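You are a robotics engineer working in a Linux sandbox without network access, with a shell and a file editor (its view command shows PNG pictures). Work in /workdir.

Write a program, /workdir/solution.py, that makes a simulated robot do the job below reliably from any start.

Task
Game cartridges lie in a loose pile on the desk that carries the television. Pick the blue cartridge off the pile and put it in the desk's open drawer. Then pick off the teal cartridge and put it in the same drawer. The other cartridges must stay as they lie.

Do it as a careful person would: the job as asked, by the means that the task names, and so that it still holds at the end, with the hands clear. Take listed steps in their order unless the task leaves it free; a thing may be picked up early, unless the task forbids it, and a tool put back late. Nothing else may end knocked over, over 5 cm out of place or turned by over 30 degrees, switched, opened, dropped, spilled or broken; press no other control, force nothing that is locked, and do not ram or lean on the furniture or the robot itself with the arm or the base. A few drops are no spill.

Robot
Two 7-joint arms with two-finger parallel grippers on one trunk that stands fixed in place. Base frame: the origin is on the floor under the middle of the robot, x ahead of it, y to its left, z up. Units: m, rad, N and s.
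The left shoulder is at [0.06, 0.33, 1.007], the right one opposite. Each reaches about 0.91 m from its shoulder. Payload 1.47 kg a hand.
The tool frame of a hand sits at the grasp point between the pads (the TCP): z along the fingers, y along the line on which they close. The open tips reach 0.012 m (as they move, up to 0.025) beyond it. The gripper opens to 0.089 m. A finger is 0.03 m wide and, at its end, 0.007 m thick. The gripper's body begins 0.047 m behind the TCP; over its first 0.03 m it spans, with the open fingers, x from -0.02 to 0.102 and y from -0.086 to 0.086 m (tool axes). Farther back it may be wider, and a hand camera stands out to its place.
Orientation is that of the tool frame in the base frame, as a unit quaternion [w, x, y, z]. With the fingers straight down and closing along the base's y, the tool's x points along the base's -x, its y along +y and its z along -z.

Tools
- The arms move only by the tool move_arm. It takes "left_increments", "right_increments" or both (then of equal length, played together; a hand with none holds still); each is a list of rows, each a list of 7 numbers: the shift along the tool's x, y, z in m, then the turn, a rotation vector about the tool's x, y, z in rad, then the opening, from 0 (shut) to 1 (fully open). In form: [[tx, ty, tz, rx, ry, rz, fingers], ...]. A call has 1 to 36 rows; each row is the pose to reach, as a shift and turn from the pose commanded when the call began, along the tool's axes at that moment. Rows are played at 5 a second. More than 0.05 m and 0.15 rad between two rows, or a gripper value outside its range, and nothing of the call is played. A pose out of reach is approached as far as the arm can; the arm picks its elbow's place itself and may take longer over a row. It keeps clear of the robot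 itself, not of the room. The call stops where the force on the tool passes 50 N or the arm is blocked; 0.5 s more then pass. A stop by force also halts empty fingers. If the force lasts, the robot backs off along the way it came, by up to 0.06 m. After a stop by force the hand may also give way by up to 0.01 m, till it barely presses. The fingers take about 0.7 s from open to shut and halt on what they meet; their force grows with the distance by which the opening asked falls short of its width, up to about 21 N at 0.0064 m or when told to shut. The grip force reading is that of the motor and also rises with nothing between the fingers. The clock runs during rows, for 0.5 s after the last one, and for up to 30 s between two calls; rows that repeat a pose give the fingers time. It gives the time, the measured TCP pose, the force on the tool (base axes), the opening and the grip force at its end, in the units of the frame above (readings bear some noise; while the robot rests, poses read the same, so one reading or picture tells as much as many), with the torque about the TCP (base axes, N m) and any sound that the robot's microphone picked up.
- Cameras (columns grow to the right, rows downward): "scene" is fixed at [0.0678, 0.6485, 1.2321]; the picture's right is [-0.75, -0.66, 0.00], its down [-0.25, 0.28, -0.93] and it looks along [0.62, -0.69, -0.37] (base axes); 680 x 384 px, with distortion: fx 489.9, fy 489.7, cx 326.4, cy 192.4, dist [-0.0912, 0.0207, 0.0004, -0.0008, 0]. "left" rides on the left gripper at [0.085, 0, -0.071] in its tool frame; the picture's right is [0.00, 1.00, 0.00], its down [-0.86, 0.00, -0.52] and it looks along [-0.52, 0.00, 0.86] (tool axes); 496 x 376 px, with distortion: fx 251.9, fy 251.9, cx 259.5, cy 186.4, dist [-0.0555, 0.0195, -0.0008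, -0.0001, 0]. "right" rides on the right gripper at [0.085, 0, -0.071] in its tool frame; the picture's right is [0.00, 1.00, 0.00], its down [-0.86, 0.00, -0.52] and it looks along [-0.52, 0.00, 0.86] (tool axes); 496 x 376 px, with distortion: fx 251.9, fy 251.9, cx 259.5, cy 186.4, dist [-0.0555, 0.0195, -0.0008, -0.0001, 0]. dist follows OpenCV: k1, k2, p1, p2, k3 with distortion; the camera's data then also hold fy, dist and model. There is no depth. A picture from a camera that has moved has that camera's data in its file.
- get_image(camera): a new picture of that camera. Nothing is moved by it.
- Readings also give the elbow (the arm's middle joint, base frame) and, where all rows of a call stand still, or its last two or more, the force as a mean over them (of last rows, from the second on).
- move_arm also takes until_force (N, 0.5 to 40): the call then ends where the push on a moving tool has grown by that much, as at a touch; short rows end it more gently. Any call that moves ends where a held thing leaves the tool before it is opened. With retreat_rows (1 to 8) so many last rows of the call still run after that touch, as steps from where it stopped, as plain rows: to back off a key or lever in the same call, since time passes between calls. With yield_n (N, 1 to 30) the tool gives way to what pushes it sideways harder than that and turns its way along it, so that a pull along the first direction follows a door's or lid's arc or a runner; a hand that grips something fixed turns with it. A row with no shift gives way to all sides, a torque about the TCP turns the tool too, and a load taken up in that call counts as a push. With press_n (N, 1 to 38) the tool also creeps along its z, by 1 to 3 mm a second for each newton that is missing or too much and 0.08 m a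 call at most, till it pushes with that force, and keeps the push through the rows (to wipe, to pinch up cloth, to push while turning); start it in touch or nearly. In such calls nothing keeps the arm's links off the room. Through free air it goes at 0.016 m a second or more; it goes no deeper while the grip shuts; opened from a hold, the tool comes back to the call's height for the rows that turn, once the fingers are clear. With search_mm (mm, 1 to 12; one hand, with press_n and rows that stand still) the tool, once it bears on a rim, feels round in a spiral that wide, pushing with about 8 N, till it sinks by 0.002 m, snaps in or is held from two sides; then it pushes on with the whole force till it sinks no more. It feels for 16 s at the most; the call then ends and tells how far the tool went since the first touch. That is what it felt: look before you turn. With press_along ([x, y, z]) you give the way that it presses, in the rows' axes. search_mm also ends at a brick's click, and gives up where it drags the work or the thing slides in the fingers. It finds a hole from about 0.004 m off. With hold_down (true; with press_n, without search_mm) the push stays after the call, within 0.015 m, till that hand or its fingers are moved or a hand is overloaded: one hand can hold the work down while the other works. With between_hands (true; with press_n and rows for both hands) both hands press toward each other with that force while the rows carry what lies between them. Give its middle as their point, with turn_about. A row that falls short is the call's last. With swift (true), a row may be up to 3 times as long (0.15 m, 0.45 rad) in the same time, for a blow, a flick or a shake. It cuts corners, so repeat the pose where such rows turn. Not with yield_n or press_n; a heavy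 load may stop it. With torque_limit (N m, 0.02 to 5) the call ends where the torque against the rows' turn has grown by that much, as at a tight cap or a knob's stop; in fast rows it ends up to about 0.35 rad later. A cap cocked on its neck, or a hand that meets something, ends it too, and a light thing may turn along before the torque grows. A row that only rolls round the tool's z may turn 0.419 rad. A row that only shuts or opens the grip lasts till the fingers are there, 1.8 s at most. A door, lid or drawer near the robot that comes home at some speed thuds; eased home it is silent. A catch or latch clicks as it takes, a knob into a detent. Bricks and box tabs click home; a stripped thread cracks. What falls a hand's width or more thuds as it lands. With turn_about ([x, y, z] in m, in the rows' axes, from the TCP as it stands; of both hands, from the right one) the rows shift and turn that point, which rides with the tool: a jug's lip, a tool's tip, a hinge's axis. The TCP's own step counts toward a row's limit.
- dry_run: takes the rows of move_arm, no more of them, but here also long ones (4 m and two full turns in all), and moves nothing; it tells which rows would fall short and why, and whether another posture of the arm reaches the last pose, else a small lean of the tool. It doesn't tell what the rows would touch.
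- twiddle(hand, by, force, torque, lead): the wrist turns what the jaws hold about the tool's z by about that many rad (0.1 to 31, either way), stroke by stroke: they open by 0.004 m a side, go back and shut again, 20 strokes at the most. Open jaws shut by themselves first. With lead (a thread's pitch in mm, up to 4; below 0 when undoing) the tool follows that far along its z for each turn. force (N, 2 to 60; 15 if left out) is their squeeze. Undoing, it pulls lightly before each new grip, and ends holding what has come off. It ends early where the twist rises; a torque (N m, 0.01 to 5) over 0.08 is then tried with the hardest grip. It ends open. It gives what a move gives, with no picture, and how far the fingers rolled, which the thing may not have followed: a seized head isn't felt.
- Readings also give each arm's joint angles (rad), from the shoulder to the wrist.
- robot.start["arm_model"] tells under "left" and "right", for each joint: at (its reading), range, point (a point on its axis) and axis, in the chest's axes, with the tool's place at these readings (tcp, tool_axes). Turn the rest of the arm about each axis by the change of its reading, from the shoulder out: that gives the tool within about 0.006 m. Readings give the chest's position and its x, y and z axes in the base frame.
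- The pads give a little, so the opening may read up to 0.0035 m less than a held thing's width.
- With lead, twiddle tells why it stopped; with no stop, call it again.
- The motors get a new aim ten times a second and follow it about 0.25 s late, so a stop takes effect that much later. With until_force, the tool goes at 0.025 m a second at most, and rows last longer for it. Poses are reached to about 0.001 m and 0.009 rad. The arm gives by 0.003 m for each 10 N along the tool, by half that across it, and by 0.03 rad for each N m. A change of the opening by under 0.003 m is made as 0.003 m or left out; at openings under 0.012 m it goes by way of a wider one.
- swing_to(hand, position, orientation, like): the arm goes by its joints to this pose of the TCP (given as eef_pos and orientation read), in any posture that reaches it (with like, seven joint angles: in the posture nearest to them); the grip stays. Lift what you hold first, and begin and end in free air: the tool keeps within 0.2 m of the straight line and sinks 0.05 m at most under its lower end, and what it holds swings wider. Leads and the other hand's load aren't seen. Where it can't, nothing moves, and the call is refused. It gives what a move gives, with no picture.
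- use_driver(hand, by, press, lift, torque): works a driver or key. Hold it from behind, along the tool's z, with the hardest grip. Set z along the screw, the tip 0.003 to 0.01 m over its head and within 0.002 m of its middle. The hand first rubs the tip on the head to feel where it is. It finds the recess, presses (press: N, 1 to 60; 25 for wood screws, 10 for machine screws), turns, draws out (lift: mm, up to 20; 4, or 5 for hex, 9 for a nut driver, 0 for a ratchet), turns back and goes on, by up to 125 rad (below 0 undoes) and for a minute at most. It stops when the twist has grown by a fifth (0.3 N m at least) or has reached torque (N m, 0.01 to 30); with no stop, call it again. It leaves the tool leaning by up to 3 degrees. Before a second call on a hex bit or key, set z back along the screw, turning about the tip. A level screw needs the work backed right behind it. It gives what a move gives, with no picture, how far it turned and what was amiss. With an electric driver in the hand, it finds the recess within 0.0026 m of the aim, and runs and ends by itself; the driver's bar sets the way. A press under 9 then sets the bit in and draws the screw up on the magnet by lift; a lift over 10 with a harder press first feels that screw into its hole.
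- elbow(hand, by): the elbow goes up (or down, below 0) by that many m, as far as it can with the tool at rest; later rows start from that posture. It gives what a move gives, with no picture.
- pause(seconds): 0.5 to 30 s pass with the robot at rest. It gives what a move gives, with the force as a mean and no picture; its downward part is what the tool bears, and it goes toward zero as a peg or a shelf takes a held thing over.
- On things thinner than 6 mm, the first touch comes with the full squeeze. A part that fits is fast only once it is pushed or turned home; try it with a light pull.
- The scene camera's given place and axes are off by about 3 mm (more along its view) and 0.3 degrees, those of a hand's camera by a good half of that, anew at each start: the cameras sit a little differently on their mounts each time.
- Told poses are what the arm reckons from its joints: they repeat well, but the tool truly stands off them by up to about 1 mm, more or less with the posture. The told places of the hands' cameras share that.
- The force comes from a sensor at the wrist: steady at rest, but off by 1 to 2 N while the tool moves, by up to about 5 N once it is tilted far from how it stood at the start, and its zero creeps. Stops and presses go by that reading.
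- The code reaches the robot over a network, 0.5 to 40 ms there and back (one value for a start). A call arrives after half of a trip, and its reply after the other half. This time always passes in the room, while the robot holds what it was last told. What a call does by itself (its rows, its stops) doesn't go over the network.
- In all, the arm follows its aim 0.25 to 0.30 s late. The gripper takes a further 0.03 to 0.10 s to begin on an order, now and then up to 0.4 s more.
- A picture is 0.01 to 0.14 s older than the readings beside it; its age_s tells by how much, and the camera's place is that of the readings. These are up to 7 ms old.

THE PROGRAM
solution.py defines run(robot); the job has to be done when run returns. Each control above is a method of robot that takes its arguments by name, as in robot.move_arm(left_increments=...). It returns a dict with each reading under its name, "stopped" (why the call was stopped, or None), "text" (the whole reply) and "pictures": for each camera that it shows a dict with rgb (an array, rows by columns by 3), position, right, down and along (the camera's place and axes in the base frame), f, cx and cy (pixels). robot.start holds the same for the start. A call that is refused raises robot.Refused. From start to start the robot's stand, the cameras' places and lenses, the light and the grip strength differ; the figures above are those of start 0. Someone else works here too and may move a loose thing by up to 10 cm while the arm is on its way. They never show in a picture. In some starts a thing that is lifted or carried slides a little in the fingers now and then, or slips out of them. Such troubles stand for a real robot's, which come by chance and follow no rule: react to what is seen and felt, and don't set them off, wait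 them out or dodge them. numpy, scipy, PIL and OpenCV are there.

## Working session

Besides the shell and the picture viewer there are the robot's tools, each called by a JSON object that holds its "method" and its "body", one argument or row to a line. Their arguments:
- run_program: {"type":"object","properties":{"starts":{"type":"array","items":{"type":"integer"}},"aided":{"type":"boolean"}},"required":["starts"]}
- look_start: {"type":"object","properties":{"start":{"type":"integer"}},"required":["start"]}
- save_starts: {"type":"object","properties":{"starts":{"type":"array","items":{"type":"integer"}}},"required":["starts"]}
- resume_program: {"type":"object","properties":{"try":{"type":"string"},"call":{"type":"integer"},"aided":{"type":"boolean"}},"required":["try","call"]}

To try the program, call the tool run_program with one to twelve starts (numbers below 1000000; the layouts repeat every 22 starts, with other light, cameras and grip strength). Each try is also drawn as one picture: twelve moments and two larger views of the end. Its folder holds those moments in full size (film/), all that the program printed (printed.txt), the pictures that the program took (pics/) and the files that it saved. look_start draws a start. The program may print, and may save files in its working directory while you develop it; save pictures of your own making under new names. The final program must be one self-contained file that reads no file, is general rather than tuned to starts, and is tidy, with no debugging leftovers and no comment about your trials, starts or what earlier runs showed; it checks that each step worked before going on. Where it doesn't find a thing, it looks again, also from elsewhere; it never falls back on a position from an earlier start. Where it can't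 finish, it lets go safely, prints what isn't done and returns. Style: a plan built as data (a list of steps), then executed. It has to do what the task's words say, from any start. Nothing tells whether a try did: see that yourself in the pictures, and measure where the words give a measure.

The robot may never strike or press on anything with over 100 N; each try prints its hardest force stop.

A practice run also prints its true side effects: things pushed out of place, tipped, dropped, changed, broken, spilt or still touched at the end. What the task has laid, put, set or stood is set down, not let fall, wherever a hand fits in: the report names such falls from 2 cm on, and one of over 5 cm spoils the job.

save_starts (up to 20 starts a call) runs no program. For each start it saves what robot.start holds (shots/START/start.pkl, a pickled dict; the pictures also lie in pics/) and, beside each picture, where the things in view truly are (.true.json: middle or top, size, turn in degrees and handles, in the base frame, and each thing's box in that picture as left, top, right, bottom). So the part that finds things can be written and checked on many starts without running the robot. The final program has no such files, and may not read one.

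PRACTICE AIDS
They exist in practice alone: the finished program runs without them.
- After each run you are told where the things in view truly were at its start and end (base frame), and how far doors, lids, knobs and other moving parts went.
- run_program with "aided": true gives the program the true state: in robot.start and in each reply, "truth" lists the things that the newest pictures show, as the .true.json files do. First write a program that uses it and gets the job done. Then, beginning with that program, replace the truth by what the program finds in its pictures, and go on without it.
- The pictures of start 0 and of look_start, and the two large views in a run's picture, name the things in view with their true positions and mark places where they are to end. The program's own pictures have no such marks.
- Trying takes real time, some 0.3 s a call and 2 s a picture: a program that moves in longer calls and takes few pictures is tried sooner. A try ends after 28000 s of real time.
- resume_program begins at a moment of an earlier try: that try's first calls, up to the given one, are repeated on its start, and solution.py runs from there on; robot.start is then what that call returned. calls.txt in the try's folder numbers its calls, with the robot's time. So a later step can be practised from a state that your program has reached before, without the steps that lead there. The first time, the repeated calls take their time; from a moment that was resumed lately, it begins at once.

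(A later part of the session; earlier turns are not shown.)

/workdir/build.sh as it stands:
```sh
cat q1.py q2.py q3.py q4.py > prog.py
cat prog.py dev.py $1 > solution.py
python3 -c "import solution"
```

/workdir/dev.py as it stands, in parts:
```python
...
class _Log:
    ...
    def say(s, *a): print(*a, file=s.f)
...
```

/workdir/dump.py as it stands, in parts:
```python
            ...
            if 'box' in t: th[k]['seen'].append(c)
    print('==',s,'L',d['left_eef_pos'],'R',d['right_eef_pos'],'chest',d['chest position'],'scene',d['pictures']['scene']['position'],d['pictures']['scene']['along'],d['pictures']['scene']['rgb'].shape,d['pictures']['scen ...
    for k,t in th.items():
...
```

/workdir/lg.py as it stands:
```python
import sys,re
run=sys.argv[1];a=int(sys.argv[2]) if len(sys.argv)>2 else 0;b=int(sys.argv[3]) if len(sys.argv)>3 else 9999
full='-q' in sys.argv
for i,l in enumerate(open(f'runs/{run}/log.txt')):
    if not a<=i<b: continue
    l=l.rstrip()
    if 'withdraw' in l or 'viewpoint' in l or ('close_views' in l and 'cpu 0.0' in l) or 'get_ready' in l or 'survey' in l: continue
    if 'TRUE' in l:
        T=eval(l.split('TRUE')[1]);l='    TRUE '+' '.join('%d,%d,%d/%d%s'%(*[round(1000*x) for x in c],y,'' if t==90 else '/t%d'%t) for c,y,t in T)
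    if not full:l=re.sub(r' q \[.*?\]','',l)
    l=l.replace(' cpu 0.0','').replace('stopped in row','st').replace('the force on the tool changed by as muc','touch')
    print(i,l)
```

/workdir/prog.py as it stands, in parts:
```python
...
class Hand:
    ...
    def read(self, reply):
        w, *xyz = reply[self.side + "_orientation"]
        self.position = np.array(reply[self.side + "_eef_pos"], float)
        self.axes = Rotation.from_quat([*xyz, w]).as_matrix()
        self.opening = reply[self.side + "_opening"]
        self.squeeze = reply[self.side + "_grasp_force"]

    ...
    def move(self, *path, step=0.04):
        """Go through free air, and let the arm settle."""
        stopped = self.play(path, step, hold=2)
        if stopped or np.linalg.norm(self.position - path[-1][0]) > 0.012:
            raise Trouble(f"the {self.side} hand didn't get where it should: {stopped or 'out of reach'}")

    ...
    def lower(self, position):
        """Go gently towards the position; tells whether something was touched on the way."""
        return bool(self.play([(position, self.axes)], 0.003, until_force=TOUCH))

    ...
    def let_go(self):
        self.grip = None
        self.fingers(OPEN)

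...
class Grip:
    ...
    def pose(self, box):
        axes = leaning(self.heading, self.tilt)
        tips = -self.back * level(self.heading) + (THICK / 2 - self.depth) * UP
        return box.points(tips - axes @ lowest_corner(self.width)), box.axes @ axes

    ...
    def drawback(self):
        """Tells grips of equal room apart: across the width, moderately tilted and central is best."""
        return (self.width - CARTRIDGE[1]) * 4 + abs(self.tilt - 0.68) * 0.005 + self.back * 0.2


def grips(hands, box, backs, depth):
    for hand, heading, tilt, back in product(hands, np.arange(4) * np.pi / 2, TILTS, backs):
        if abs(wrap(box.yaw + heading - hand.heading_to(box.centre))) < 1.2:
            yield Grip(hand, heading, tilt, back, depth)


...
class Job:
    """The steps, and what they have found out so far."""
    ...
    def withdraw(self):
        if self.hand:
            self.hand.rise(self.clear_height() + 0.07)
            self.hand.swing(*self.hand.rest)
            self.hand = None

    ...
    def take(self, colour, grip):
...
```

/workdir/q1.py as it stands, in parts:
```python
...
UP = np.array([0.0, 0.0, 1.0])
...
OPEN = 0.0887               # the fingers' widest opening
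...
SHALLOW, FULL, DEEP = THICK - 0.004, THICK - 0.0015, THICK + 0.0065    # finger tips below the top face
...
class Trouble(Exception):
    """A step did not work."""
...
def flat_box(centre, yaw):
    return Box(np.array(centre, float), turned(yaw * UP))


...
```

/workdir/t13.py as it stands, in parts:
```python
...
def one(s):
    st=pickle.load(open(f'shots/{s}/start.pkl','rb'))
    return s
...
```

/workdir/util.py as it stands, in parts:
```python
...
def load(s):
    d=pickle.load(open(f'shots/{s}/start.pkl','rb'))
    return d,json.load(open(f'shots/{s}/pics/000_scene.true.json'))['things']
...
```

```bash
cd /workdir
cat > summ.py <<'E'
import sys,re,glob,numpy as np
for run in sorted(r for p in sys.argv[1:] for r in glob.glob('runs/'+p)):
    L=open(run+'/log.txt').read().splitlines();takes=[];F=0;T=[];falls=[];q=[]
    last=None
    for i,l in enumerate(L):
        m=re.match(r"  > take \('(\w)\w+', array\(\[ *(\S+), *(\S+)\]\), (\S+), (?:np.float64\()?([\d.]+)",l)
        if m:takes.append('%s/h%s/t%s/b%d/d%d'%(m[1],m[2][:-1],m[3][:-1],float(m[4])*1000,float(m[5])*1000))
        m=re.search(r' F (\[.*?\]) q (\[.*?\])',l)
        if m:F=max(F,np.linalg.norm(eval(m[1])));q.append(eval(m[2]))
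        if 'TRUE' in l:T.append(eval(l.split('TRUE')[1]));last=T[-1]
        if 'put/set_down/let_go' in l:falls.append([round(c[2]*1000)-684 for c,y,t in last if c[2]<.75][-1])
    others={}
    for t in T:
        for c,y,tl in t:
            if abs(c[2]-.806)<.003 or (abs(c[2]-.818)<.003 and c[1]>-.018 and abs(y+45)<3 and np.hypot(c[0]-T[0][0][0][0]-.057,c[1]-T[0][0][0][1]-.043)<.02):
                k=min(others,key=lambda k:np.linalg.norm(np.subtract(k,c)),default=None)
                if k is None or np.linalg.norm(np.subtract(k,c))>.011:others[tuple(c)]=0
                else:others[k]=max(others[k],round(1000*np.linalg.norm(np.subtract(k,c))))
    q=np.array(q)
    print(run[5:],' '.join(takes),'| F%.1f'%F,'fall',falls,'others',list(others.values()),'q6min',q[:,5].min())
E
python3 summ.py '011_*' '012_*'
```

```text
011_start0 r/h0/t40/b0/d8 l/h0/t52/b8/d18 r/h0/t40/b0/d8 l/h0/t48/b14/d18 | F2.0 fall [5, 0] others [0, 1, 0, 1] q6min -0.1
011_start1 r/h0/t40/b0/d8 l/h0/t40/b14/d18 r/h0/t40/b0/d8 l/h0/t40/b8/d18 | F2.5 fall [6, 7] others [0, 1, 0, 1] q6min -0.3
011_start12 r/h0/t40/b0/d8 l/h0/t48/b8/d18 r/h0/t40/b0/d8 l/h0/t40/b20/d18 | F2.6 fall [2, 4] others [0, 3, 0, 0] q6min -0.2
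011_start13 r/h0/t40/b0/d8 l/h0/t40/b8/d18 r/h0/t40/b0/d8 l/h0/t40/b8/d18 | F2.2 fall [6, 6] others [1, 0, 0, 0] q6min -0.2
011_start15 r/h0/t40/b0/d8 l/h0/t44/b8/d18 r/h0/t40/b0/d8 l/h0/t44/b8/d18 | F1.4 fall [8, 4] others [0, 0, 0, 0] q6min -0.2
011_start4 r/h0/t40/b0/d8 l/h0/t44/b8/d18 r/h0/t40/b0/d8 l/h0/t44/b8/d18 | F1.2 fall [6, 6] others [0, 0, 0, 0] q6min -0.3
011_start5 r/h0/t40/b0/d8 l/h0/t48/b8/d18 r/h0/t40/b0/d8 r/h0/t40/b0/d8 l/h0/t40/b8/d18 l/h0/t40/b20/d18 | F2.0 fall [3, 3] others [0, 1, 0, 0] q6min -0.2
011_start7 r/h0/t40/b0/d8 l/h0/t48/b14/d18 r/h0/t40/b0/d8 l/h0/t44/b8/d18 | F2.2 fall [8, 6] others [1, 0, 1, 0] q6min -0.3
012_start0 r/h0/t40/b0/d8 l/h0/t40/b8/d18 r/h0/t40/b0/d8 r/h0/t40/b14/d18 | F2.6 fall [0, 4] others [0, 1, 0, 0] q6min -0.1
012_start20 r/h0/t40/b0/d8 l/h0/t40/b14/d18 r/h0/t40/b0/d8 l/h0/t40/b14/d18 | F4.2 fall [4, 4] others [0, 0, 0, 0] q6min -0.2
012_start21 r/h0/t40/b0/d8 l/h0/t44/b8/d18 r/h0/t40/b0/d8 l/h0/t44/b8/d18 | F2.1 fall [6, 6] others [0, 0, 0, 0] q6min -0.2
012_start22 r/h0/t40/b0/d8 l/h0/t48/b8/d18 r/h0/t40/b0/d8 l/h0/t52/b8/d18 | F2.9 fall [5, 5] others [0, 1, 0, 0] q6min -0.1
012_start23 r/h0/t40/b0/d8 l/h0/t40/b14/d18 r/h0/t40/b0/d8 l/h0/t40/b14/d18 l/h0/t40/b0/d10 | F1.5 fall [3, 0] others [1, 1, 0, 1] q6min -0.3
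012_start24 r/h0/t40/b0/d8 l/h0/t40/b8/d18 r/h0/t40/b0/d8 l/h0/t40/b8/d18 | F1.3 fall [3, 7] others [1, 0, 0, 0] q6min -0.2
012_start25 r/h0/t40/b0/d8 l/h0/t48/b8/d18 r/h0/t40/b0/d8 l/h0/t48/b8/d18 | F4.2 fall [7, 4] others [0, 0, 0, 0] q6min -0.1
012_start26 r/h0/t40/b0/d8 l/h0/t48/b8/d18 r/h0/t40/b0/d8 l/h0/t44/b8/d18 | F1.1 fall [5, 5] others [0, 0, 1, 0] q6min -0.3
012_start27 r/h0/t40/b0/d8 l/h0/t52/b8/d18 r/h0/t40/b0/d8 l/h0/t48/b8/d18 | F1.1 fall [3, 3] others [0, 0, 0, 0] q6min -0.2
012_start28 r/h0/t40/b0/d8 l/h0/t52/b8/d18 r/h0/t40/b0/d8 l/h0/t52/b8/d18 | F1.1 fall [6, 4] others [0, 1, 0, 1] q6min -0.1
```

View /workdir/runs/012_start0/film.png

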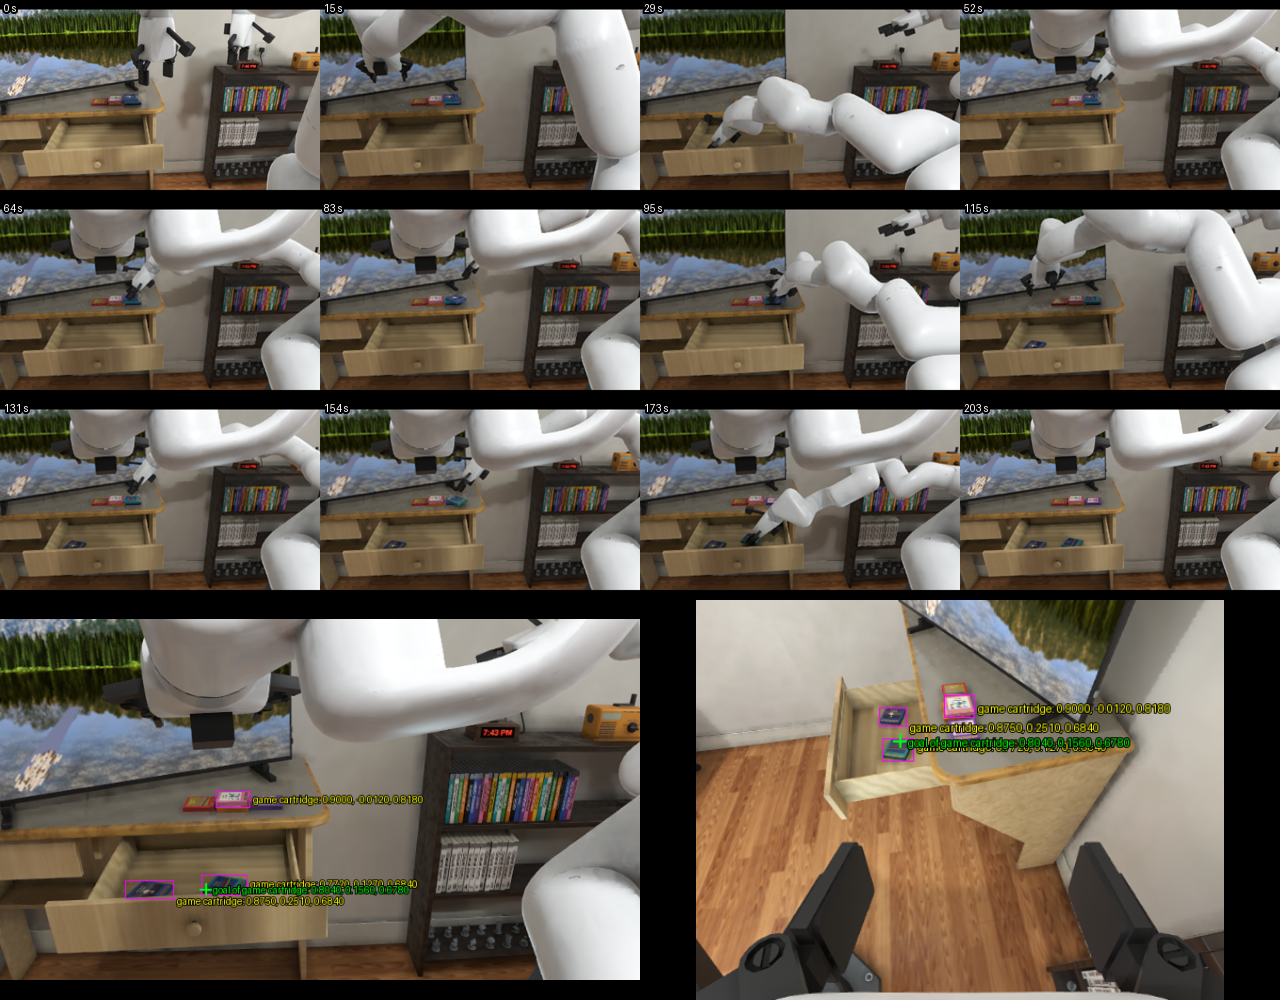

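```bash
cd /workdir && python3 lg.py 012_start23 165 260 | grep -v "  pic " | cut -c1-190 | awk '/TRUE/{print substr($0,1,85);next}1'; echo ------; python3 lg.py 011_start5 145 290 | grep -A4 -B6 "TROUBLE" | cut -c1-170 | awk '/TRUE/{print substr($0,1,85);next}1'
```

```text
165     TRUE 761,313,684/-41 707,-34,818/-88 794,24,818/-45
166   l pick/take/use/swing t171.5 [0.6447, 0.0001, 0.972] op 0.0888 0.0 F [-0.2, -1.1, -0.1]
167     TRUE 761,313,684/-41 707,-34,818/-88 794,24,818/-45 733,-36,806/-45 786,29,80
168   l pick/take/come_down t174.1 [0.6926, -0.0317, 0.8701] op 0.0888 0.1 F [0.1, 0.0, 0.7]
170   > follow_cartridge [0.7055, -0.0325, 0.8183] yaw1.7 sl0.0 sc0.94
171   l pick/take t175.5 [0.6912, -0.0337, 0.8504] op 0.0888 0.1 F [0.1, -0.1, 0.6] cpu 0.1
172   l pick/take/lower t177.5 [0.6917, -0.0327, 0.8294] op 0.0888 0.0 F [0.2, -0.3, 0.5]
174   > follow_cartridge [0.7057, -0.0327, 0.8183] yaw1.8 sl0.0 sc0.83
175   l pick/take/shut/fingers t179.6 [0.6917, -0.0327, 0.83] op 0.07 28.1 F [0.1, -0.6, 1.4] cpu 0.1
176     TRUE 761,313,684/-41 707,-32,818/-88 794,24,818/-45 733,-36,806/-45 786,29,80
177   > take ('left', array([ 0., 40.]), 0.014, np.float64(0.0185), '[0.7057, -0.0327, 0.8183] yaw1.8 sl0.0 sc0.83', '[0.7, 0.2448, 0.6906] yaw49.2 sl0.0 sc0.00')
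178   l pick t181.1 [0.7008, -0.0331, 0.8893] op 0.058 0.1 F [-0.2, -0.2, 0.5] st 6 (left hand): the held thing left the tool; the comman
179     TRUE 761,313,684/-41 693,-17,817/-103/t80 794,24,818/-45 734,-36,806/-45 786,
180 TROUBLE pick the cartridge is no longer between the fingers
181 STEP recover ()
182   l recover/let_go/fingers t183.0 [0.7008, -0.0332, 0.8893] op 0.0888 0.0 F [-0.3, -0.3, 0.6]
186     TRUE 761,313,684/-41 693,-17,817/-103/t80 794,24,818/-45
187 STEP find ('teal',)
190     TRUE 761,313,684/-41 693,-17,817/-103/t80 794,24,818/-45 734,-36,806/-45 786,
197   > measure_cartridge [0.6913, -0.0155, 0.8176] yaw-11.7 sl12.4 sc0.84
198 STEP ease_out ('teal',)
199 STEP pick ('teal',)
203     TRUE 761,313,684/-41 693,-17,817/-103/t80 794,24,818/-45
204   l pick/take/use/swing t203.7 [0.6303, 0.0169, 0.9725] op 0.0888 0.1 F [0.2, -0.4, 0.1]
205     TRUE 761,313,684/-41 693,-17,817/-103/t80 794,24,818/-45 734,-36,806/-45 786,
206   l pick/take/come_down t205.9 [0.6883, -0.0112, 0.8767] op 0.0888 0.1 F [-0.2, 0.0, -0.1]
208   > follow_cartridge [0.6919, -0.0157, 0.8176] yaw-11.6 sl12.4 sc0.88
209   l pick/take t207.4 [0.6891, -0.0127, 0.849] op 0.0888 0.1 F [-0.2, -0.4, 0.3]
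210   l pick/take/lower t208.9 [0.6891, -0.0123, 0.8364] op 0.0888 0.1 F [-0.4, -0.3, 0.2]
212   > follow_cartridge [0.6915, -0.0157, 0.8176] yaw-11.6 sl12.4 sc0.75
213   l pick/take/shut/fingers t211.0 [0.689, -0.0122, 0.8364] op 0.07 27.9 F [-0.4, -0.2, 0.4] cpu 0.1
214     TRUE 761,313,684/-41 693,-16,816/-102/t80 794,24,818/-45 734,-36,806/-45 786,
215   > take ('left', array([ 0., 40.]), 0, np.float64(0.0105), '[0.6915, -0.0157, 0.8176] yaw-11.6 sl12.4 sc0.75', '[0.7, 0.2448, 0.6841] yaw49.2 sl0.0 sc0.00')
216   l pick t212.8 [0.6894, -0.0129, 0.8898] op 0.07 28.4 F [-0.4, -0.2, 0.2]
217     TRUE 761,313,684/-41 694,-16,870/-103/t80 794,24,818/-45 734,-36,806/-45 786,
218 STEP put ('teal',)
219   l put/come_down t217.2 [0.6986, 0.2454, 0.7232] op 0.07 28.3 F [-0.5, -0.2, 0.1]
220     TRUE 761,313,684/-41 700,247,696/-41 794,24,818/-45 850,80,806/-45 786,29,806
221   l put/set_down/lower t219.0 [0.6994, 0.2446, 0.7115] op 0.07 27.8 F [-0.1, -0.1, 0.6] st 6 (left hand): touchh
222     TRUE 761,313,684/-41 700,246,684/-41 794,24,818/-45 850,80,806/-45 786,29,806
223   l put/set_down/let_go/fingers t221.0 [0.6994, 0.2446, 0.7115] op 0.0888 0.1 F [-0.2, 0.0, 0.1]
224     TRUE 761,313,684/-41 700,245,684/-41 794,24,818/-45 850,80,806/-45 786,29,806
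225   l put/set_down/rise t223.2 [0.6997, 0.2454, 0.8899] op 0.0888 0.1 F [-0.1, 0.2, 0.2]
226 STEP check ('teal',)
228     TRUE 761,313,684/-41 700,245,684/-41 794,24,818/-45 786,29,806/-45 850,80,806
231     TRUE 761,313,684/-41 700,245,684/-41 794,24,818/-45 850,80,806/-45 786,29,806
234     TRUE 761,313,684/-41 700,245,684/-41 794,24,818/-45 786,29,806/-45 850,80,806
236   > measure_cartridge [0.7005, 0.2472, 0.6841] yaw49.2 sl0.0 sc0.94
237 STEP check ('blue',)
238   l check/locate/close_views t233.2 [0.6251, 0.3176, 0.9029] op 0.0888 0.2 F [-0.2, 0.0, 0.1] cpu 1.3
239     TRUE 761,313,684/-41 700,245,684/-41 794,24,818/-45 850,80,806/-45 786,29,806
245   > measure_cartridge [0.7609, 0.3151, 0.6849] yaw48.9 sl0.0 sc0.97
249     TRUE 761,313,684/-41 700,245,684/-41 794,24,818/-45
------
145     TRUE 803,267,684/-44 745,-70,818/-53 829,-12,818/-45 769,-72,806/-45 821,-6,8
146 TROUBLE ease_out the cartridge is no longer between the fingers
147 STEP recover ()
148   r recover/let_go/fingers t144.7 [0.7441, -0.0723, 0.8499] op 0.0884 0.0 F [0.1, -0.6, 0.1]
149     TRUE 803,267,684/-44 745,-72,818/-53 829,-12,818/-45 769,-72,806/-45 821,-6,8
153     TRUE 803,267,684/-44 745,-72,818/-53 829,-12,818/-45
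--
211   > follow_cartridge [0.7431, -0.0759, 0.8195] yaw1.5 sl0.0 sc0.51
212   l pick/take/shut/fingers t204.5 [0.7358, -0.0752, 0.8304] op 0.07 27.8 F [0.2, 0.2, 0.5] cpu 0.1
213     TRUE 803,267,684/-44 743,-75,818/-88/t89 829,-12,818/-45 769,-73,806/-45 821,
214   > take ('left', array([ 0., 40.]), 0.008, np.float64(0.0185), '[0.7431, -0.0759, 0.8195] yaw1.5 sl0.0 sc0.51', '[0.7359, 0.1944, 0.6907] yaw46.4 sl0.0 sc0.00')
215   l pick t205.9 [0.7448, -0.0749, 0.8921] op 0.058 0.1 F [0.2, 0.5, 0.1] st 4 (left hand): the held thing left the tool; the comman
216     TRUE 803,267,684/-44 751,-79,818/-88 829,-12,818/-45 769,-73,806/-45 821,-6,8
217 TROUBLE pick the cartridge is no longer between the fingers
218 STEP recover ()
219   l recover/let_go/fingers t207.9 [0.7448, -0.0749, 0.8922] op 0.0887 0.1 F [0.2, 0.4, 0.0]
223     TRUE 803,267,684/-44 751,-79,818/-88 829,-12,818/-45
224 STEP find ('teal',)
```

```bash
cd /workdir && python3 - <<'E'
import pickle
K={tuple(pickle.load(open(f'shots/{s}/start.pkl','rb'))['left_eef_pos']):s for s in range(29,40)}
print(K)
open('hook1.py','w').write('''

_K=%r
def HOOK(L):
    s=_K[tuple(L.start['left_eef_pos'])]
    sc={29:('move','blue',(.03,-.09,-.024),30),30:('move','blue',(-.05,-.08,-.024),-40),31:('move','blue',(.057,.043,0),10),32:('move','teal',(.06,-.08,-.012),-25),
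        33:('drop','blue'),34:('refuse','teal'),35:('move','blue',(.03,-.05,-.012),20)}[s]
    L.say('SCENARIO',sc);done=[]
    if sc[0]=='move':
        f=Job.ease_out
        def ease(job,colour):
            if colour==sc[1] and not done:
                done.append(1);box,sup=job.boxes[colour],job.support;h=job.hands[1]
                grip=min((g for g in grips([h],box,(0,),SHALLOW)),key=lambda g:g.drawback())
                job.take(colour,grip);place=flat_box(job.boxes[colour].centre+sc[2],box.yaw+np.radians(sc[3]));p,a=grip.pose(place)
                z=h.position[2]+.012
                h.move((np.r_[h.position[:2],z],h.axes),(np.r_[p[:2],z],a),step=.02);h.lower(p-.008*UP);h.let_go();job.withdraw()
                job.boxes[colour],job.support=box,sup;L.say('MOVED')
            f(job,colour)
        Job.ease_out=ease
    if sc[0]=='drop':
        f=Job.put
        def put(job,colour):
            if colour==sc[1] and not done:
                done.append(1);h=job.hand;p,a=h.grip.pose(job.place);h.move((np.r_[(p[:2]*.65+h.position[:2]*.35),h.position[2]],h.axes));h.asked=OPEN
            f(job,colour)
        Job.put=put
    if sc[0]=='refuse':
        f=Job.set_down
        def sd(job,position):
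            if position[2]<.75 and 'teal' in job.boxes and not done:
                done.append(1);raise Trouble('injected')
            f(job,position)
        Job.set_down=sd
'''%K)
E
sh build.sh hook1.py
```

```text
{(0.4184, 0.1972, 1.0579): 29, (0.4216, 0.1913, 1.0864): 30, (0.3698, 0.129, 1.1038): 31, (0.4048, 0.2249, 1.0366): 32, (0.3579, 0.1574, 1.1215): 33, (0.366, 0.1396, 1.0932): 34, (0.4268, 0.1791, 1.0424): 35, (0.4343, 0.1593, 1.0565): 36, (0.3609, 0.1535, 1.1106): 37, (0.4144, 0.2071, 1.089): 38, (0.4269, 0.1782, 1.0798): 39}
```

{"method": "run_program", "body": {
  "starts": [29,30,31,32,33,34,35],
  "aided": true
}}

```text
start 29: the program ran to its end; ended at 230 s after 139 calls; force stops 0; side effects: none; picture: runs/013_start29/film.png
truly, at the start (base frame, m): game cartridge middle [0.737, -0.019, 0.83], turned -45.0 degrees; near maple desk drawer compartment top [0.698, 0.192, 0.678], turned -132.0 degrees; game cartridge middle [0.732, -0.024, 0.818], turned -45.0 degrees; game cartridge middle [0.794, 0.023, 0.818], turned -45.0 degrees; game cartridge middle [0.734, -0.037, 0.806], turned -45.0 degrees; near maple desk drawer middle [0.677, 0.214, 0.699], slid to 0.28 (shut 0.0, open 0.28)
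truly, at the end (base frame, m): game cartridge middle [0.632, 0.206, 0.684], turned 1.0 degrees; near maple desk drawer compartment top [0.698, 0.192, 0.678], turned -132.0 degrees; game cartridge middle [0.76, 0.306, 0.684], turned -41.0 degrees; game cartridge middle [0.795, 0.024, 0.818], turned -45.0 degrees
truly, parts that move: near maple desk drawer slides from 0 (shut) to 280 (open) mm: 280 at the start, 280 to 280 on the way, 280 at the end; television source button slides from 0 (shut) to 3 (open) mm: -0 at the start, -0 to -0 on the way, -0 at the end; television power button slides from 0 (shut) to 3 (open) mm: -0 at the start, -0 to -0 on the way, -0 at the end
Could not ease the blue cartridge out: the blue cartridge isn't where it was.
Both cartridges lie in the drawer.

start 30: the program ran to its end; ended at 241 s after 144 calls; force stops 0; side effects: none; picture: runs/013_start30/film.png
truly, at the start (base frame, m): game cartridge middle [0.772, -0.055, 0.83], turned -45.0 degrees; near maple desk drawer compartment top [0.734, 0.156, 0.678], turned -132.0 degrees; game cartridge middle [0.768, -0.06, 0.818], turned -45.0 degrees; game cartridge middle [0.829, -0.012, 0.818], turned -45.0 degrees
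truly, at the end (base frame, m): game cartridge middle [0.801, 0.269, 0.684], turned -43.0 degrees; near maple desk drawer compartment top [0.734, 0.156, 0.678], turned -132.0 degrees; game cartridge middle [0.741, 0.201, 0.684], turned -43.0 degrees; game cartridge middle [0.829, -0.012, 0.818], turned -45.0 degrees
truly, parts that move: alarm clock hour button slides from 0 (shut) to 3 (open) mm: -0 at the start, -0 to -0 on the way, -0 at the end; near maple desk drawer slides from 0 (shut) to 280 (open) mm: 280 at the start, 280 to 280 on the way, 280 at the end; television source button slides from 0 (shut) to 3 (open) mm: -0 at the start, -0 to -0 on the way, -0 at the end; television power button slides from 0 (shut) to 3 (open) mm: -0 at the start, -0 to -0 on the way, -0 at the end
Could not ease the blue cartridge out: the blue cartridge isn't where it was.
Both cartridges lie in the drawer.

start 31: the program ran to its end; ended at 349 s after 208 calls; force stops 0; side effects: none; picture: runs/013_start31/film.png
truly, at the start (base frame, m): game cartridge middle [0.772, -0.055, 0.83], turned -45.0 degrees; near maple desk drawer compartment top [0.734, 0.156, 0.678], turned -132.0 degrees; game cartridge middle [0.768, -0.06, 0.818], turned -45.0 degrees; game cartridge middle [0.829, -0.012, 0.818], turned -45.0 degrees
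truly, at the end (base frame, m): game cartridge middle [0.799, 0.268, 0.684], turned -43.0 degrees; near maple desk drawer compartment top [0.734, 0.156, 0.678], turned -132.0 degrees; game cartridge middle [0.739, 0.202, 0.684], turned -44.0 degrees; game cartridge middle [0.83, -0.012, 0.818], turned -45.0 degrees
truly, parts that move: near maple desk drawer slides from 0 (shut) to 280 (open) mm: 280 at the start, 280 to 280 on the way, 280 at the end; television source button slides from 0 (shut) to 3 (open) mm: -0 at the start, -0 to -0 on the way, -0 at the end; television power button slides from 0 (shut) to 3 (open) mm: -0 at the start, -0 to -0 on the way, -0 at the end
Could not ease the blue cartridge out: the fingers don't feel the blue cartridge.
Could not pick the blue cartridge off the pile: the fingers meet something beside the blue cartridge.
Could not pick the blue cartridge off the pile: the fingers have no room beside the blue cartridge.
Both cartridges lie in the drawer.

start 32: the program ran to its end; ended at 240 s after 144 calls; force stops 0; side effects: none; picture: runs/013_start32/film.png
truly, at the start (base frame, m): game cartridge middle [0.772, -0.055, 0.83], turned -45.0 degrees; near maple desk drawer compartment top [0.733, 0.157, 0.678], turned -132.0 degrees; game cartridge middle [0.768, -0.059, 0.818], turned -45.0 degrees; game cartridge middle [0.829, -0.012, 0.818], turned -45.0 degrees; game cartridge middle [0.769, -0.072, 0.806], turned -45.0 degrees
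truly, at the end (base frame, m): game cartridge middle [0.796, 0.269, 0.684], turned -44.0 degrees; near maple desk drawer compartment top [0.733, 0.157, 0.678], turned -132.0 degrees; game cartridge middle [0.7, 0.184, 0.684], turned -22.0 degrees; game cartridge middle [0.829, -0.012, 0.818], turned -45.0 degrees
truly, parts that move: near maple desk drawer slides from 0 (shut) to 280 (open) mm: 280 at the start, 280 to 280 on the way, 280 at the end; television source button slides from 0 (shut) to 3 (open) mm: -0 at the start, -0 to -0 on the way, -0 at the end; television power button slides from 0 (shut) to 3 (open) mm: -0 at the start, -0 to -0 on the way, -0 at the end
Could not ease the teal cartridge out: the teal cartridge isn't where it was.
Both cartridges lie in the drawer.

start 33: the program ran to its end; ended at 235 s after 142 calls; force stops 0; side effects: my cartridge was dropped, not set down; game cartridge was let fall 18 cm into its place; picture: runs/013_start33/film.png
truly, at the start (base frame, m): game cartridge middle [0.772, -0.055, 0.83], turned -45.0 degrees; near maple desk drawer compartment top [0.733, 0.157, 0.678], turned -132.0 degrees; game cartridge middle [0.768, -0.059, 0.818], turned -45.0 degrees; game cartridge middle [0.829, -0.012, 0.818], turned -45.0 degrees
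truly, at the end (base frame, m): game cartridge middle [0.765, 0.166, 0.684], turned 179.0 degrees; near maple desk drawer compartment top [0.733, 0.157, 0.678], turned -132.0 degrees; game cartridge middle [0.8, 0.27, 0.684], turned -43.0 degrees; game cartridge middle [0.829, -0.012, 0.818], turned -45.0 degrees
truly, parts that move: alarm clock hour button slides from 0 (shut) to 3 (open) mm: -0 at the start, -0 to -0 on the way, -0 at the end; near maple desk drawer slides from 0 (shut) to 280 (open) mm: 280 at the start, 280 to 280 on the way, 280 at the end; television source button slides from 0 (shut) to 3 (open) mm: -0 at the start, -0 to -0 on the way, -0 at the end; television power button slides from 0 (shut) to 3 (open) mm: -0 at the start, -0 to -0 on the way, -0 at the end
Could not put the blue cartridge in the drawer: the cartridge is no longer between the fingers.
Both cartridges lie in the drawer.

start 34: the program ran to its end; ended at 273 s after 158 calls; force stops 0; side effects: none; picture: runs/013_start34/film.png
truly, at the start (base frame, m): game cartridge middle [0.772, -0.055, 0.83], turned -45.0 degrees; near maple desk drawer compartment top [0.733, 0.157, 0.678], turned -132.0 degrees; game cartridge middle [0.768, -0.059, 0.818], turned -45.0 degrees; game cartridge middle [0.829, -0.012, 0.818], turned -45.0 degrees
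truly, at the end (base frame, m): game cartridge middle [0.8, 0.274, 0.684], turned -43.0 degrees; near maple desk drawer compartment top [0.733, 0.157, 0.678], turned -132.0 degrees; game cartridge middle [0.74, 0.206, 0.684], turned -43.0 degrees; game cartridge middle [0.83, -0.012, 0.818], turned -45.0 degrees
truly, parts that move: near maple desk drawer slides from 0 (shut) to 280 (open) mm: 280 at the start, 280 to 280 on the way, 280 at the end; television source button slides from 0 (shut) to 3 (open) mm: -0 at the start, -0 to -0 on the way, -0 at the end; television power button slides from 0 (shut) to 3 (open) mm: -0 at the start, -0 to -0 on the way, -0 at the end
Could not put the teal cartridge in the drawer: injected.
Both cartridges lie in the drawer.

start 35: the program ran to its end; ended at 229 s after 139 calls; force stops 0; side effects: none; picture: runs/013_start35/film.png
truly, at the start (base frame, m): game cartridge middle [0.772, -0.055, 0.83], turned -45.0 degrees; near maple desk drawer compartment top [0.733, 0.157, 0.678], turned -132.0 degrees; game cartridge middle [0.768, -0.059, 0.818], turned -45.0 degrees; game cartridge middle [0.829, -0.012, 0.818], turned -45.0 degrees; near maple desk drawer middle [0.713, 0.179, 0.699], slid to 0.28 (shut 0.0, open 0.28)
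truly, at the end (base frame, m): game cartridge middle [0.702, 0.183, 0.684], turned -22.0 degrees; near maple desk drawer compartment top [0.733, 0.157, 0.678], turned -132.0 degrees; game cartridge middle [0.798, 0.266, 0.684], turned -44.0 degrees; game cartridge middle [0.829, -0.012, 0.818], turned -45.0 degrees
truly, parts that move: near maple desk drawer slides from 0 (shut) to 280 (open) mm: 280 at the start, 280 to 280 on the way, 280 at the end; television source button slides from 0 (shut) to 3 (open) mm: -0 at the start, -0 to -0 on the way, -0 at the end; television power button slides from 0 (shut) to 3 (open) mm: -0 at the start, -0 to -0 on the way, -0 at the end
Could not ease the blue cartridge out: the blue cartridge isn't where it was.
Both cartridges lie in the drawer.
```

```bash
cd /workdir && python3 lg.py 013_start31 66 235 | grep -v "fingers t\|rise t" | cut -c1-160 | awk '/TRUE/{print substr($0,1,75);next}1' | uniq | head -120; grep -h follow_c runs/01[23]_*/log.txt | awk '{print $NF}' | sort | head -20 | tr '\n' ' '
```

```text
66     TRUE 830,-10,830/-35 768,-60,818/-45 829,-12,818/-45 821,-7,806/-45 
71     TRUE 830,-10,830/-35 768,-60,818/-45 829,-12,818/-45
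72 MOVED
73 STEP ease_out ('blue',)
75   r ease_out/take/use/swing t75.9 [0.7076, -0.0783, 0.961] op 0.0889 0.0 F [0.0, 0.3, 0.6]
76     TRUE 830,-10,830/-35 768,-60,818/-45 829,-12,818/-45 769,-72,806/-45
77   r ease_out/take/come_down t78.0 [0.7712, -0.0547, 0.8934] op 0.0889 0.1 F [-0.1, -0.2, 0.2]
78   pic 11 right ease_out/take/confirm
79   > follow_cartridge [0.7739, -0.0426, 0.8318] yaw57.2 sl0.0 sc0.24
81   r ease_out/take/feel_top t81.4 [0.7723, -0.0454, 0.8797] op 0.0445 0.1 F [0.1, -0.2, 0.2]
82   r ease_out/take/feel_top/lower t83.8 [0.7722, -0.0456, 0.8549] op 0.0445 0.0 F [-0.1, 0.0, 0.0]
83 TROUBLE take the fingers don't feel the blue cartridge
84 TROUBLE ease_out the fingers don't feel the blue cartridge
85 STEP recover ()
90     TRUE 830,-10,830/-35 768,-60,818/-45 829,-12,818/-45
91 STEP find ('blue',)
94     TRUE 830,-10,830/-35 768,-60,818/-45 829,-12,818/-45 769,-72,806/-45
101   > measure_cartridge [0.788, -0.0461, 0.8279] yaw-30.3 sl28.1 sc0.38
102 STEP ease_out ('blue',)
103 STEP pick ('blue',)
104   r pick/take/come_down t103.7 [0.7897, -0.0551, 0.8855] op 0.0889 0.1 F [0.0, -0.1, 0.2] cpu 2.2
105   pic 15 right pick/take/confirm
106   > follow_cartridge [0.796, -0.0529, 0.8279] yaw-24.7 sl28.1 sc0.31
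107   r pick/take t105.1 [0.7986, -0.061, 0.8573] op 0.0889 0.0 F [0.0, -0.2, 0.2] cpu 0.1
108   r pick/take/lower t106.3 [0.7988, -0.0615, 0.8554] op 0.0889 0.1 F [-0.2, 0.0, 0.9] st 3 (right hand): touch
109 TROUBLE take the fingers meet something beside the blue cartridge
110 TROUBLE pick the fingers meet something beside the blue cartridge
111 STEP recover ()
116     TRUE 830,-10,830/-35 768,-60,818/-45 829,-12,818/-45
117 STEP find ('blue',)
120     TRUE 830,-10,830/-35 768,-60,818/-45 829,-12,818/-45 769,-72,806/-4
127   > measure_cartridge [0.8122, -0.035, 0.8307] yaw56.3 sl0.0 sc0.37
128   > measure_support [0.7826, -0.047, 0.8187] yaw-45.0 sl0.0 sc0.44
129 STEP ease_out ('blue',)
130   r ease_out/take/come_down t128.3 [0.813, -0.0353, 0.893] op 0.0889 0.1 F [-0.2, 0.0, 0.1] cpu 4.4
131     TRUE 830,-10,830/-35 768,-60,818/-45 829,-12,818/-45 821,-7,806/-45
132   pic 19 right ease_out/take/confirm
133   > follow_cartridge [0.813, -0.0336, 0.8307] yaw54.8 sl0.0 sc0.42
135   r ease_out/take/feel_top t131.5 [0.8103, -0.0362, 0.8786] op 0.0439 0.0 F [-0.3, -0.1, 0.0]
136   r ease_out/take/feel_top/lower t133.6 [0.8111, -0.0364, 0.8642] op 0.0439 0.1 F [-0.4, -0.3, 0.8] st 8 (right hand): touch
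139   r ease_out/take t137.8 [0.813, -0.0342, 0.8635] op 0.0889 0.0 F [-0.4, 0.0, 0.1]
140   r ease_out/take/lower t139.2 [0.813, -0.0342, 0.8528] op 0.0889 0.1 F [-0.2, -0.2, 0.1]
141   pic 20 right ease_out/take/confirm
142   > follow_cartridge [0.8148, -0.0318, 0.8311] yaw55.6 sl0.0 sc0.28
144     TRUE 830,-9,830/-35 768,-60,818/-45 829,-12,818/-45 821,-7,806/-45 
145   > take ('right', array([ 0., 40.]), 0, np.float64(0.008), '[0.8148, -0.0318, 0.8311] yaw55.6 sl0.0 sc0.28', '[0.6701, 0.1686, 0.6848] yaw87.5 sl0.0 sc0.00
146   r ease_out t145.1 [0.7545, -0.0457, 0.861] op 0.0699 28.2 F [-0.3, 0.0, -0.3]
147     TRUE 785,-47,837/-92/t92 768,-60,818/-45 829,-12,818/-45 769,-72,80
148   r ease_out/set_down/lower t146.6 [0.7541, -0.0457, 0.8542] op 0.0699 27.7 F [-0.2, -0.2, -0.2] st 5 (right hand): touch
149     TRUE 785,-47,831/-92 768,-60,818/-45 829,-12,818/-45 769,-72,806/-4
151     TRUE 785,-47,830/-92 768,-60,818/-45 829,-12,818/-45 769,-72,806/-4
153 STEP find ('blue',)
160   > measure_cartridge [0.7846, -0.0457, 0.8305] yaw-1.8 sl0.0 sc0.63
161   > measure_support [0.7675, -0.0585, 0.8185] yaw45.1 sl0.0 sc0.45
162 STEP pick ('blue',)
163 TROUBLE pick the fingers have no room beside the blue cartridge
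164 STEP recover ()
169     TRUE 785,-47,830/-92 768,-60,818/-45 829,-12,818/-45
170 STEP find ('blue',)
173     TRUE 785,-47,830/-92 768,-60,818/-45 829,-12,818/-45 769,-72,806/-4
180   > measure_cartridge [0.7841, -0.0459, 0.8315] yaw-1.8 sl0.0 sc0.91
181   > measure_support [0.7673, -0.0585, 0.8195] yaw45.0 sl0.0 sc0.43
182 STEP ease_out ('blue',)
186     TRUE 785,-47,830/-92 768,-60,818/-45 829,-12,818/-45
187   l ease_out/take/use/swing t182.1 [0.7228, -0.0125, 0.961] op 0.0889 0.1 F [0.0, 0.0, 0.0]
188     TRUE 785,-47,830/-92 768,-60,818/-45 829,-12,818/-45 769,-72,806/-4
189   l ease_out/take/come_down t185.2 [0.7839, -0.0468, 0.8932] op 0.0889 0.1 F [0.2, 0.1, 0.1]
190   pic 27 left ease_out/take/confirm
191   > follow_cartridge [0.7843, -0.0478, 0.8315] yaw-1.1 sl0.0 sc0.55
193   l ease_out/take/feel_top t188.4 [0.7803, -0.0479, 0.8793] op 0.0439 0.0 F [0.1, 0.0, 0.2]
194   l ease_out/take/feel_top/lower t190.4 [0.7804, -0.0479, 0.8641] op 0.0439 0.5 F [0.0, -0.2, 0.8] st 8 (left hand): touchh
197   l ease_out/take t194.6 [0.7844, -0.0475, 0.8628] op 0.0889 0.1 F [0.0, -0.3, 0.2]
198   l ease_out/take/lower t196.0 [0.7836, -0.0482, 0.8532] op 0.0889 0.0 F [0.0, -0.1, 0.2]
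199   pic 28 left ease_out/take/confirm
200   > follow_cartridge [0.7844, -0.0482, 0.831] yaw-1.4 sl0.0 sc0.47
202     TRUE 785,-48,830/-92 768,-60,818/-45 829,-12,818/-45 769,-72,806/-4
203   > take ('left', array([ 0., 40.]), 0, np.float64(0.008), '[0.7844, -0.0482, 0.831] yaw-1.4 sl0.0 sc0.47', '[0.6701, 0.1686, 0.6848] yaw87.5 sl0.0 sc0.00')
204   l ease_out t200.2 [0.7389, -0.0596, 0.8601] op 0.0699 27.6 F [0.0, -0.3, -0.1]
205     TRUE 740,-60,837/-89/t91 768,-60,818/-45 829,-12,818/-45 769,-72,80
206   l ease_out/set_down/lower t201.8 [0.7395, -0.0602, 0.8532] op 0.0699 27.6 F [-0.2, -0.2, 1.0] st 6 (left hand): touchh
207     TRUE 741,-60,830/-89 768,-60,818/-45 829,-12,818/-45 769,-73,806/-4
210 STEP find ('blue',)
214     TRUE 741,-60,830/-89 768,-60,818/-45 829,-12,818/-45
216     TRUE 741,-60,830/-89 768,-60,818/-45 829,-12,818/-45 769,-73,806/-4
223   > measure_cartridge [0.7401, -0.059, 0.8308] yaw1.0 sl0.0 sc0.93
224   > measure_support [0.7669, -0.0588, 0.8188] yaw45.1 sl0.0 sc0.50
225 STEP pick ('blue',)
229     TRUE 741,-60,830/-89 768,-60,818/-45 829,-12,818/-45
230   l pick/take/use/swing t227.9 [0.6807, -0.0234, 0.9606] op 0.0889 0.1 F [-0.2, 0.0, 0.1]
231     TRUE 741,-60,830/-89 768,-60,818/-45 829,-12,818/-45 769,-73,806/-4
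232   l pick/take/come_down t231.2 [0.7292, -0.0605, 0.8819] op 0.0889 0.0 F [-0.2, -0.3, 0.4]
233   pic 32 left pick/take/confirm
234   > follow_cartridge [0.7407, -0.0602, 0.8308] yaw0.8 sl0.0 sc0.69
None None None sc0.24 sc0.28 sc0.31 sc0.31 sc0.31 sc0.35 sc0.36 sc0.38 sc0.38 sc0.38 sc0.41 sc0.42 sc0.43 sc0.44 sc0.44 sc0.46 sc0.47 
```

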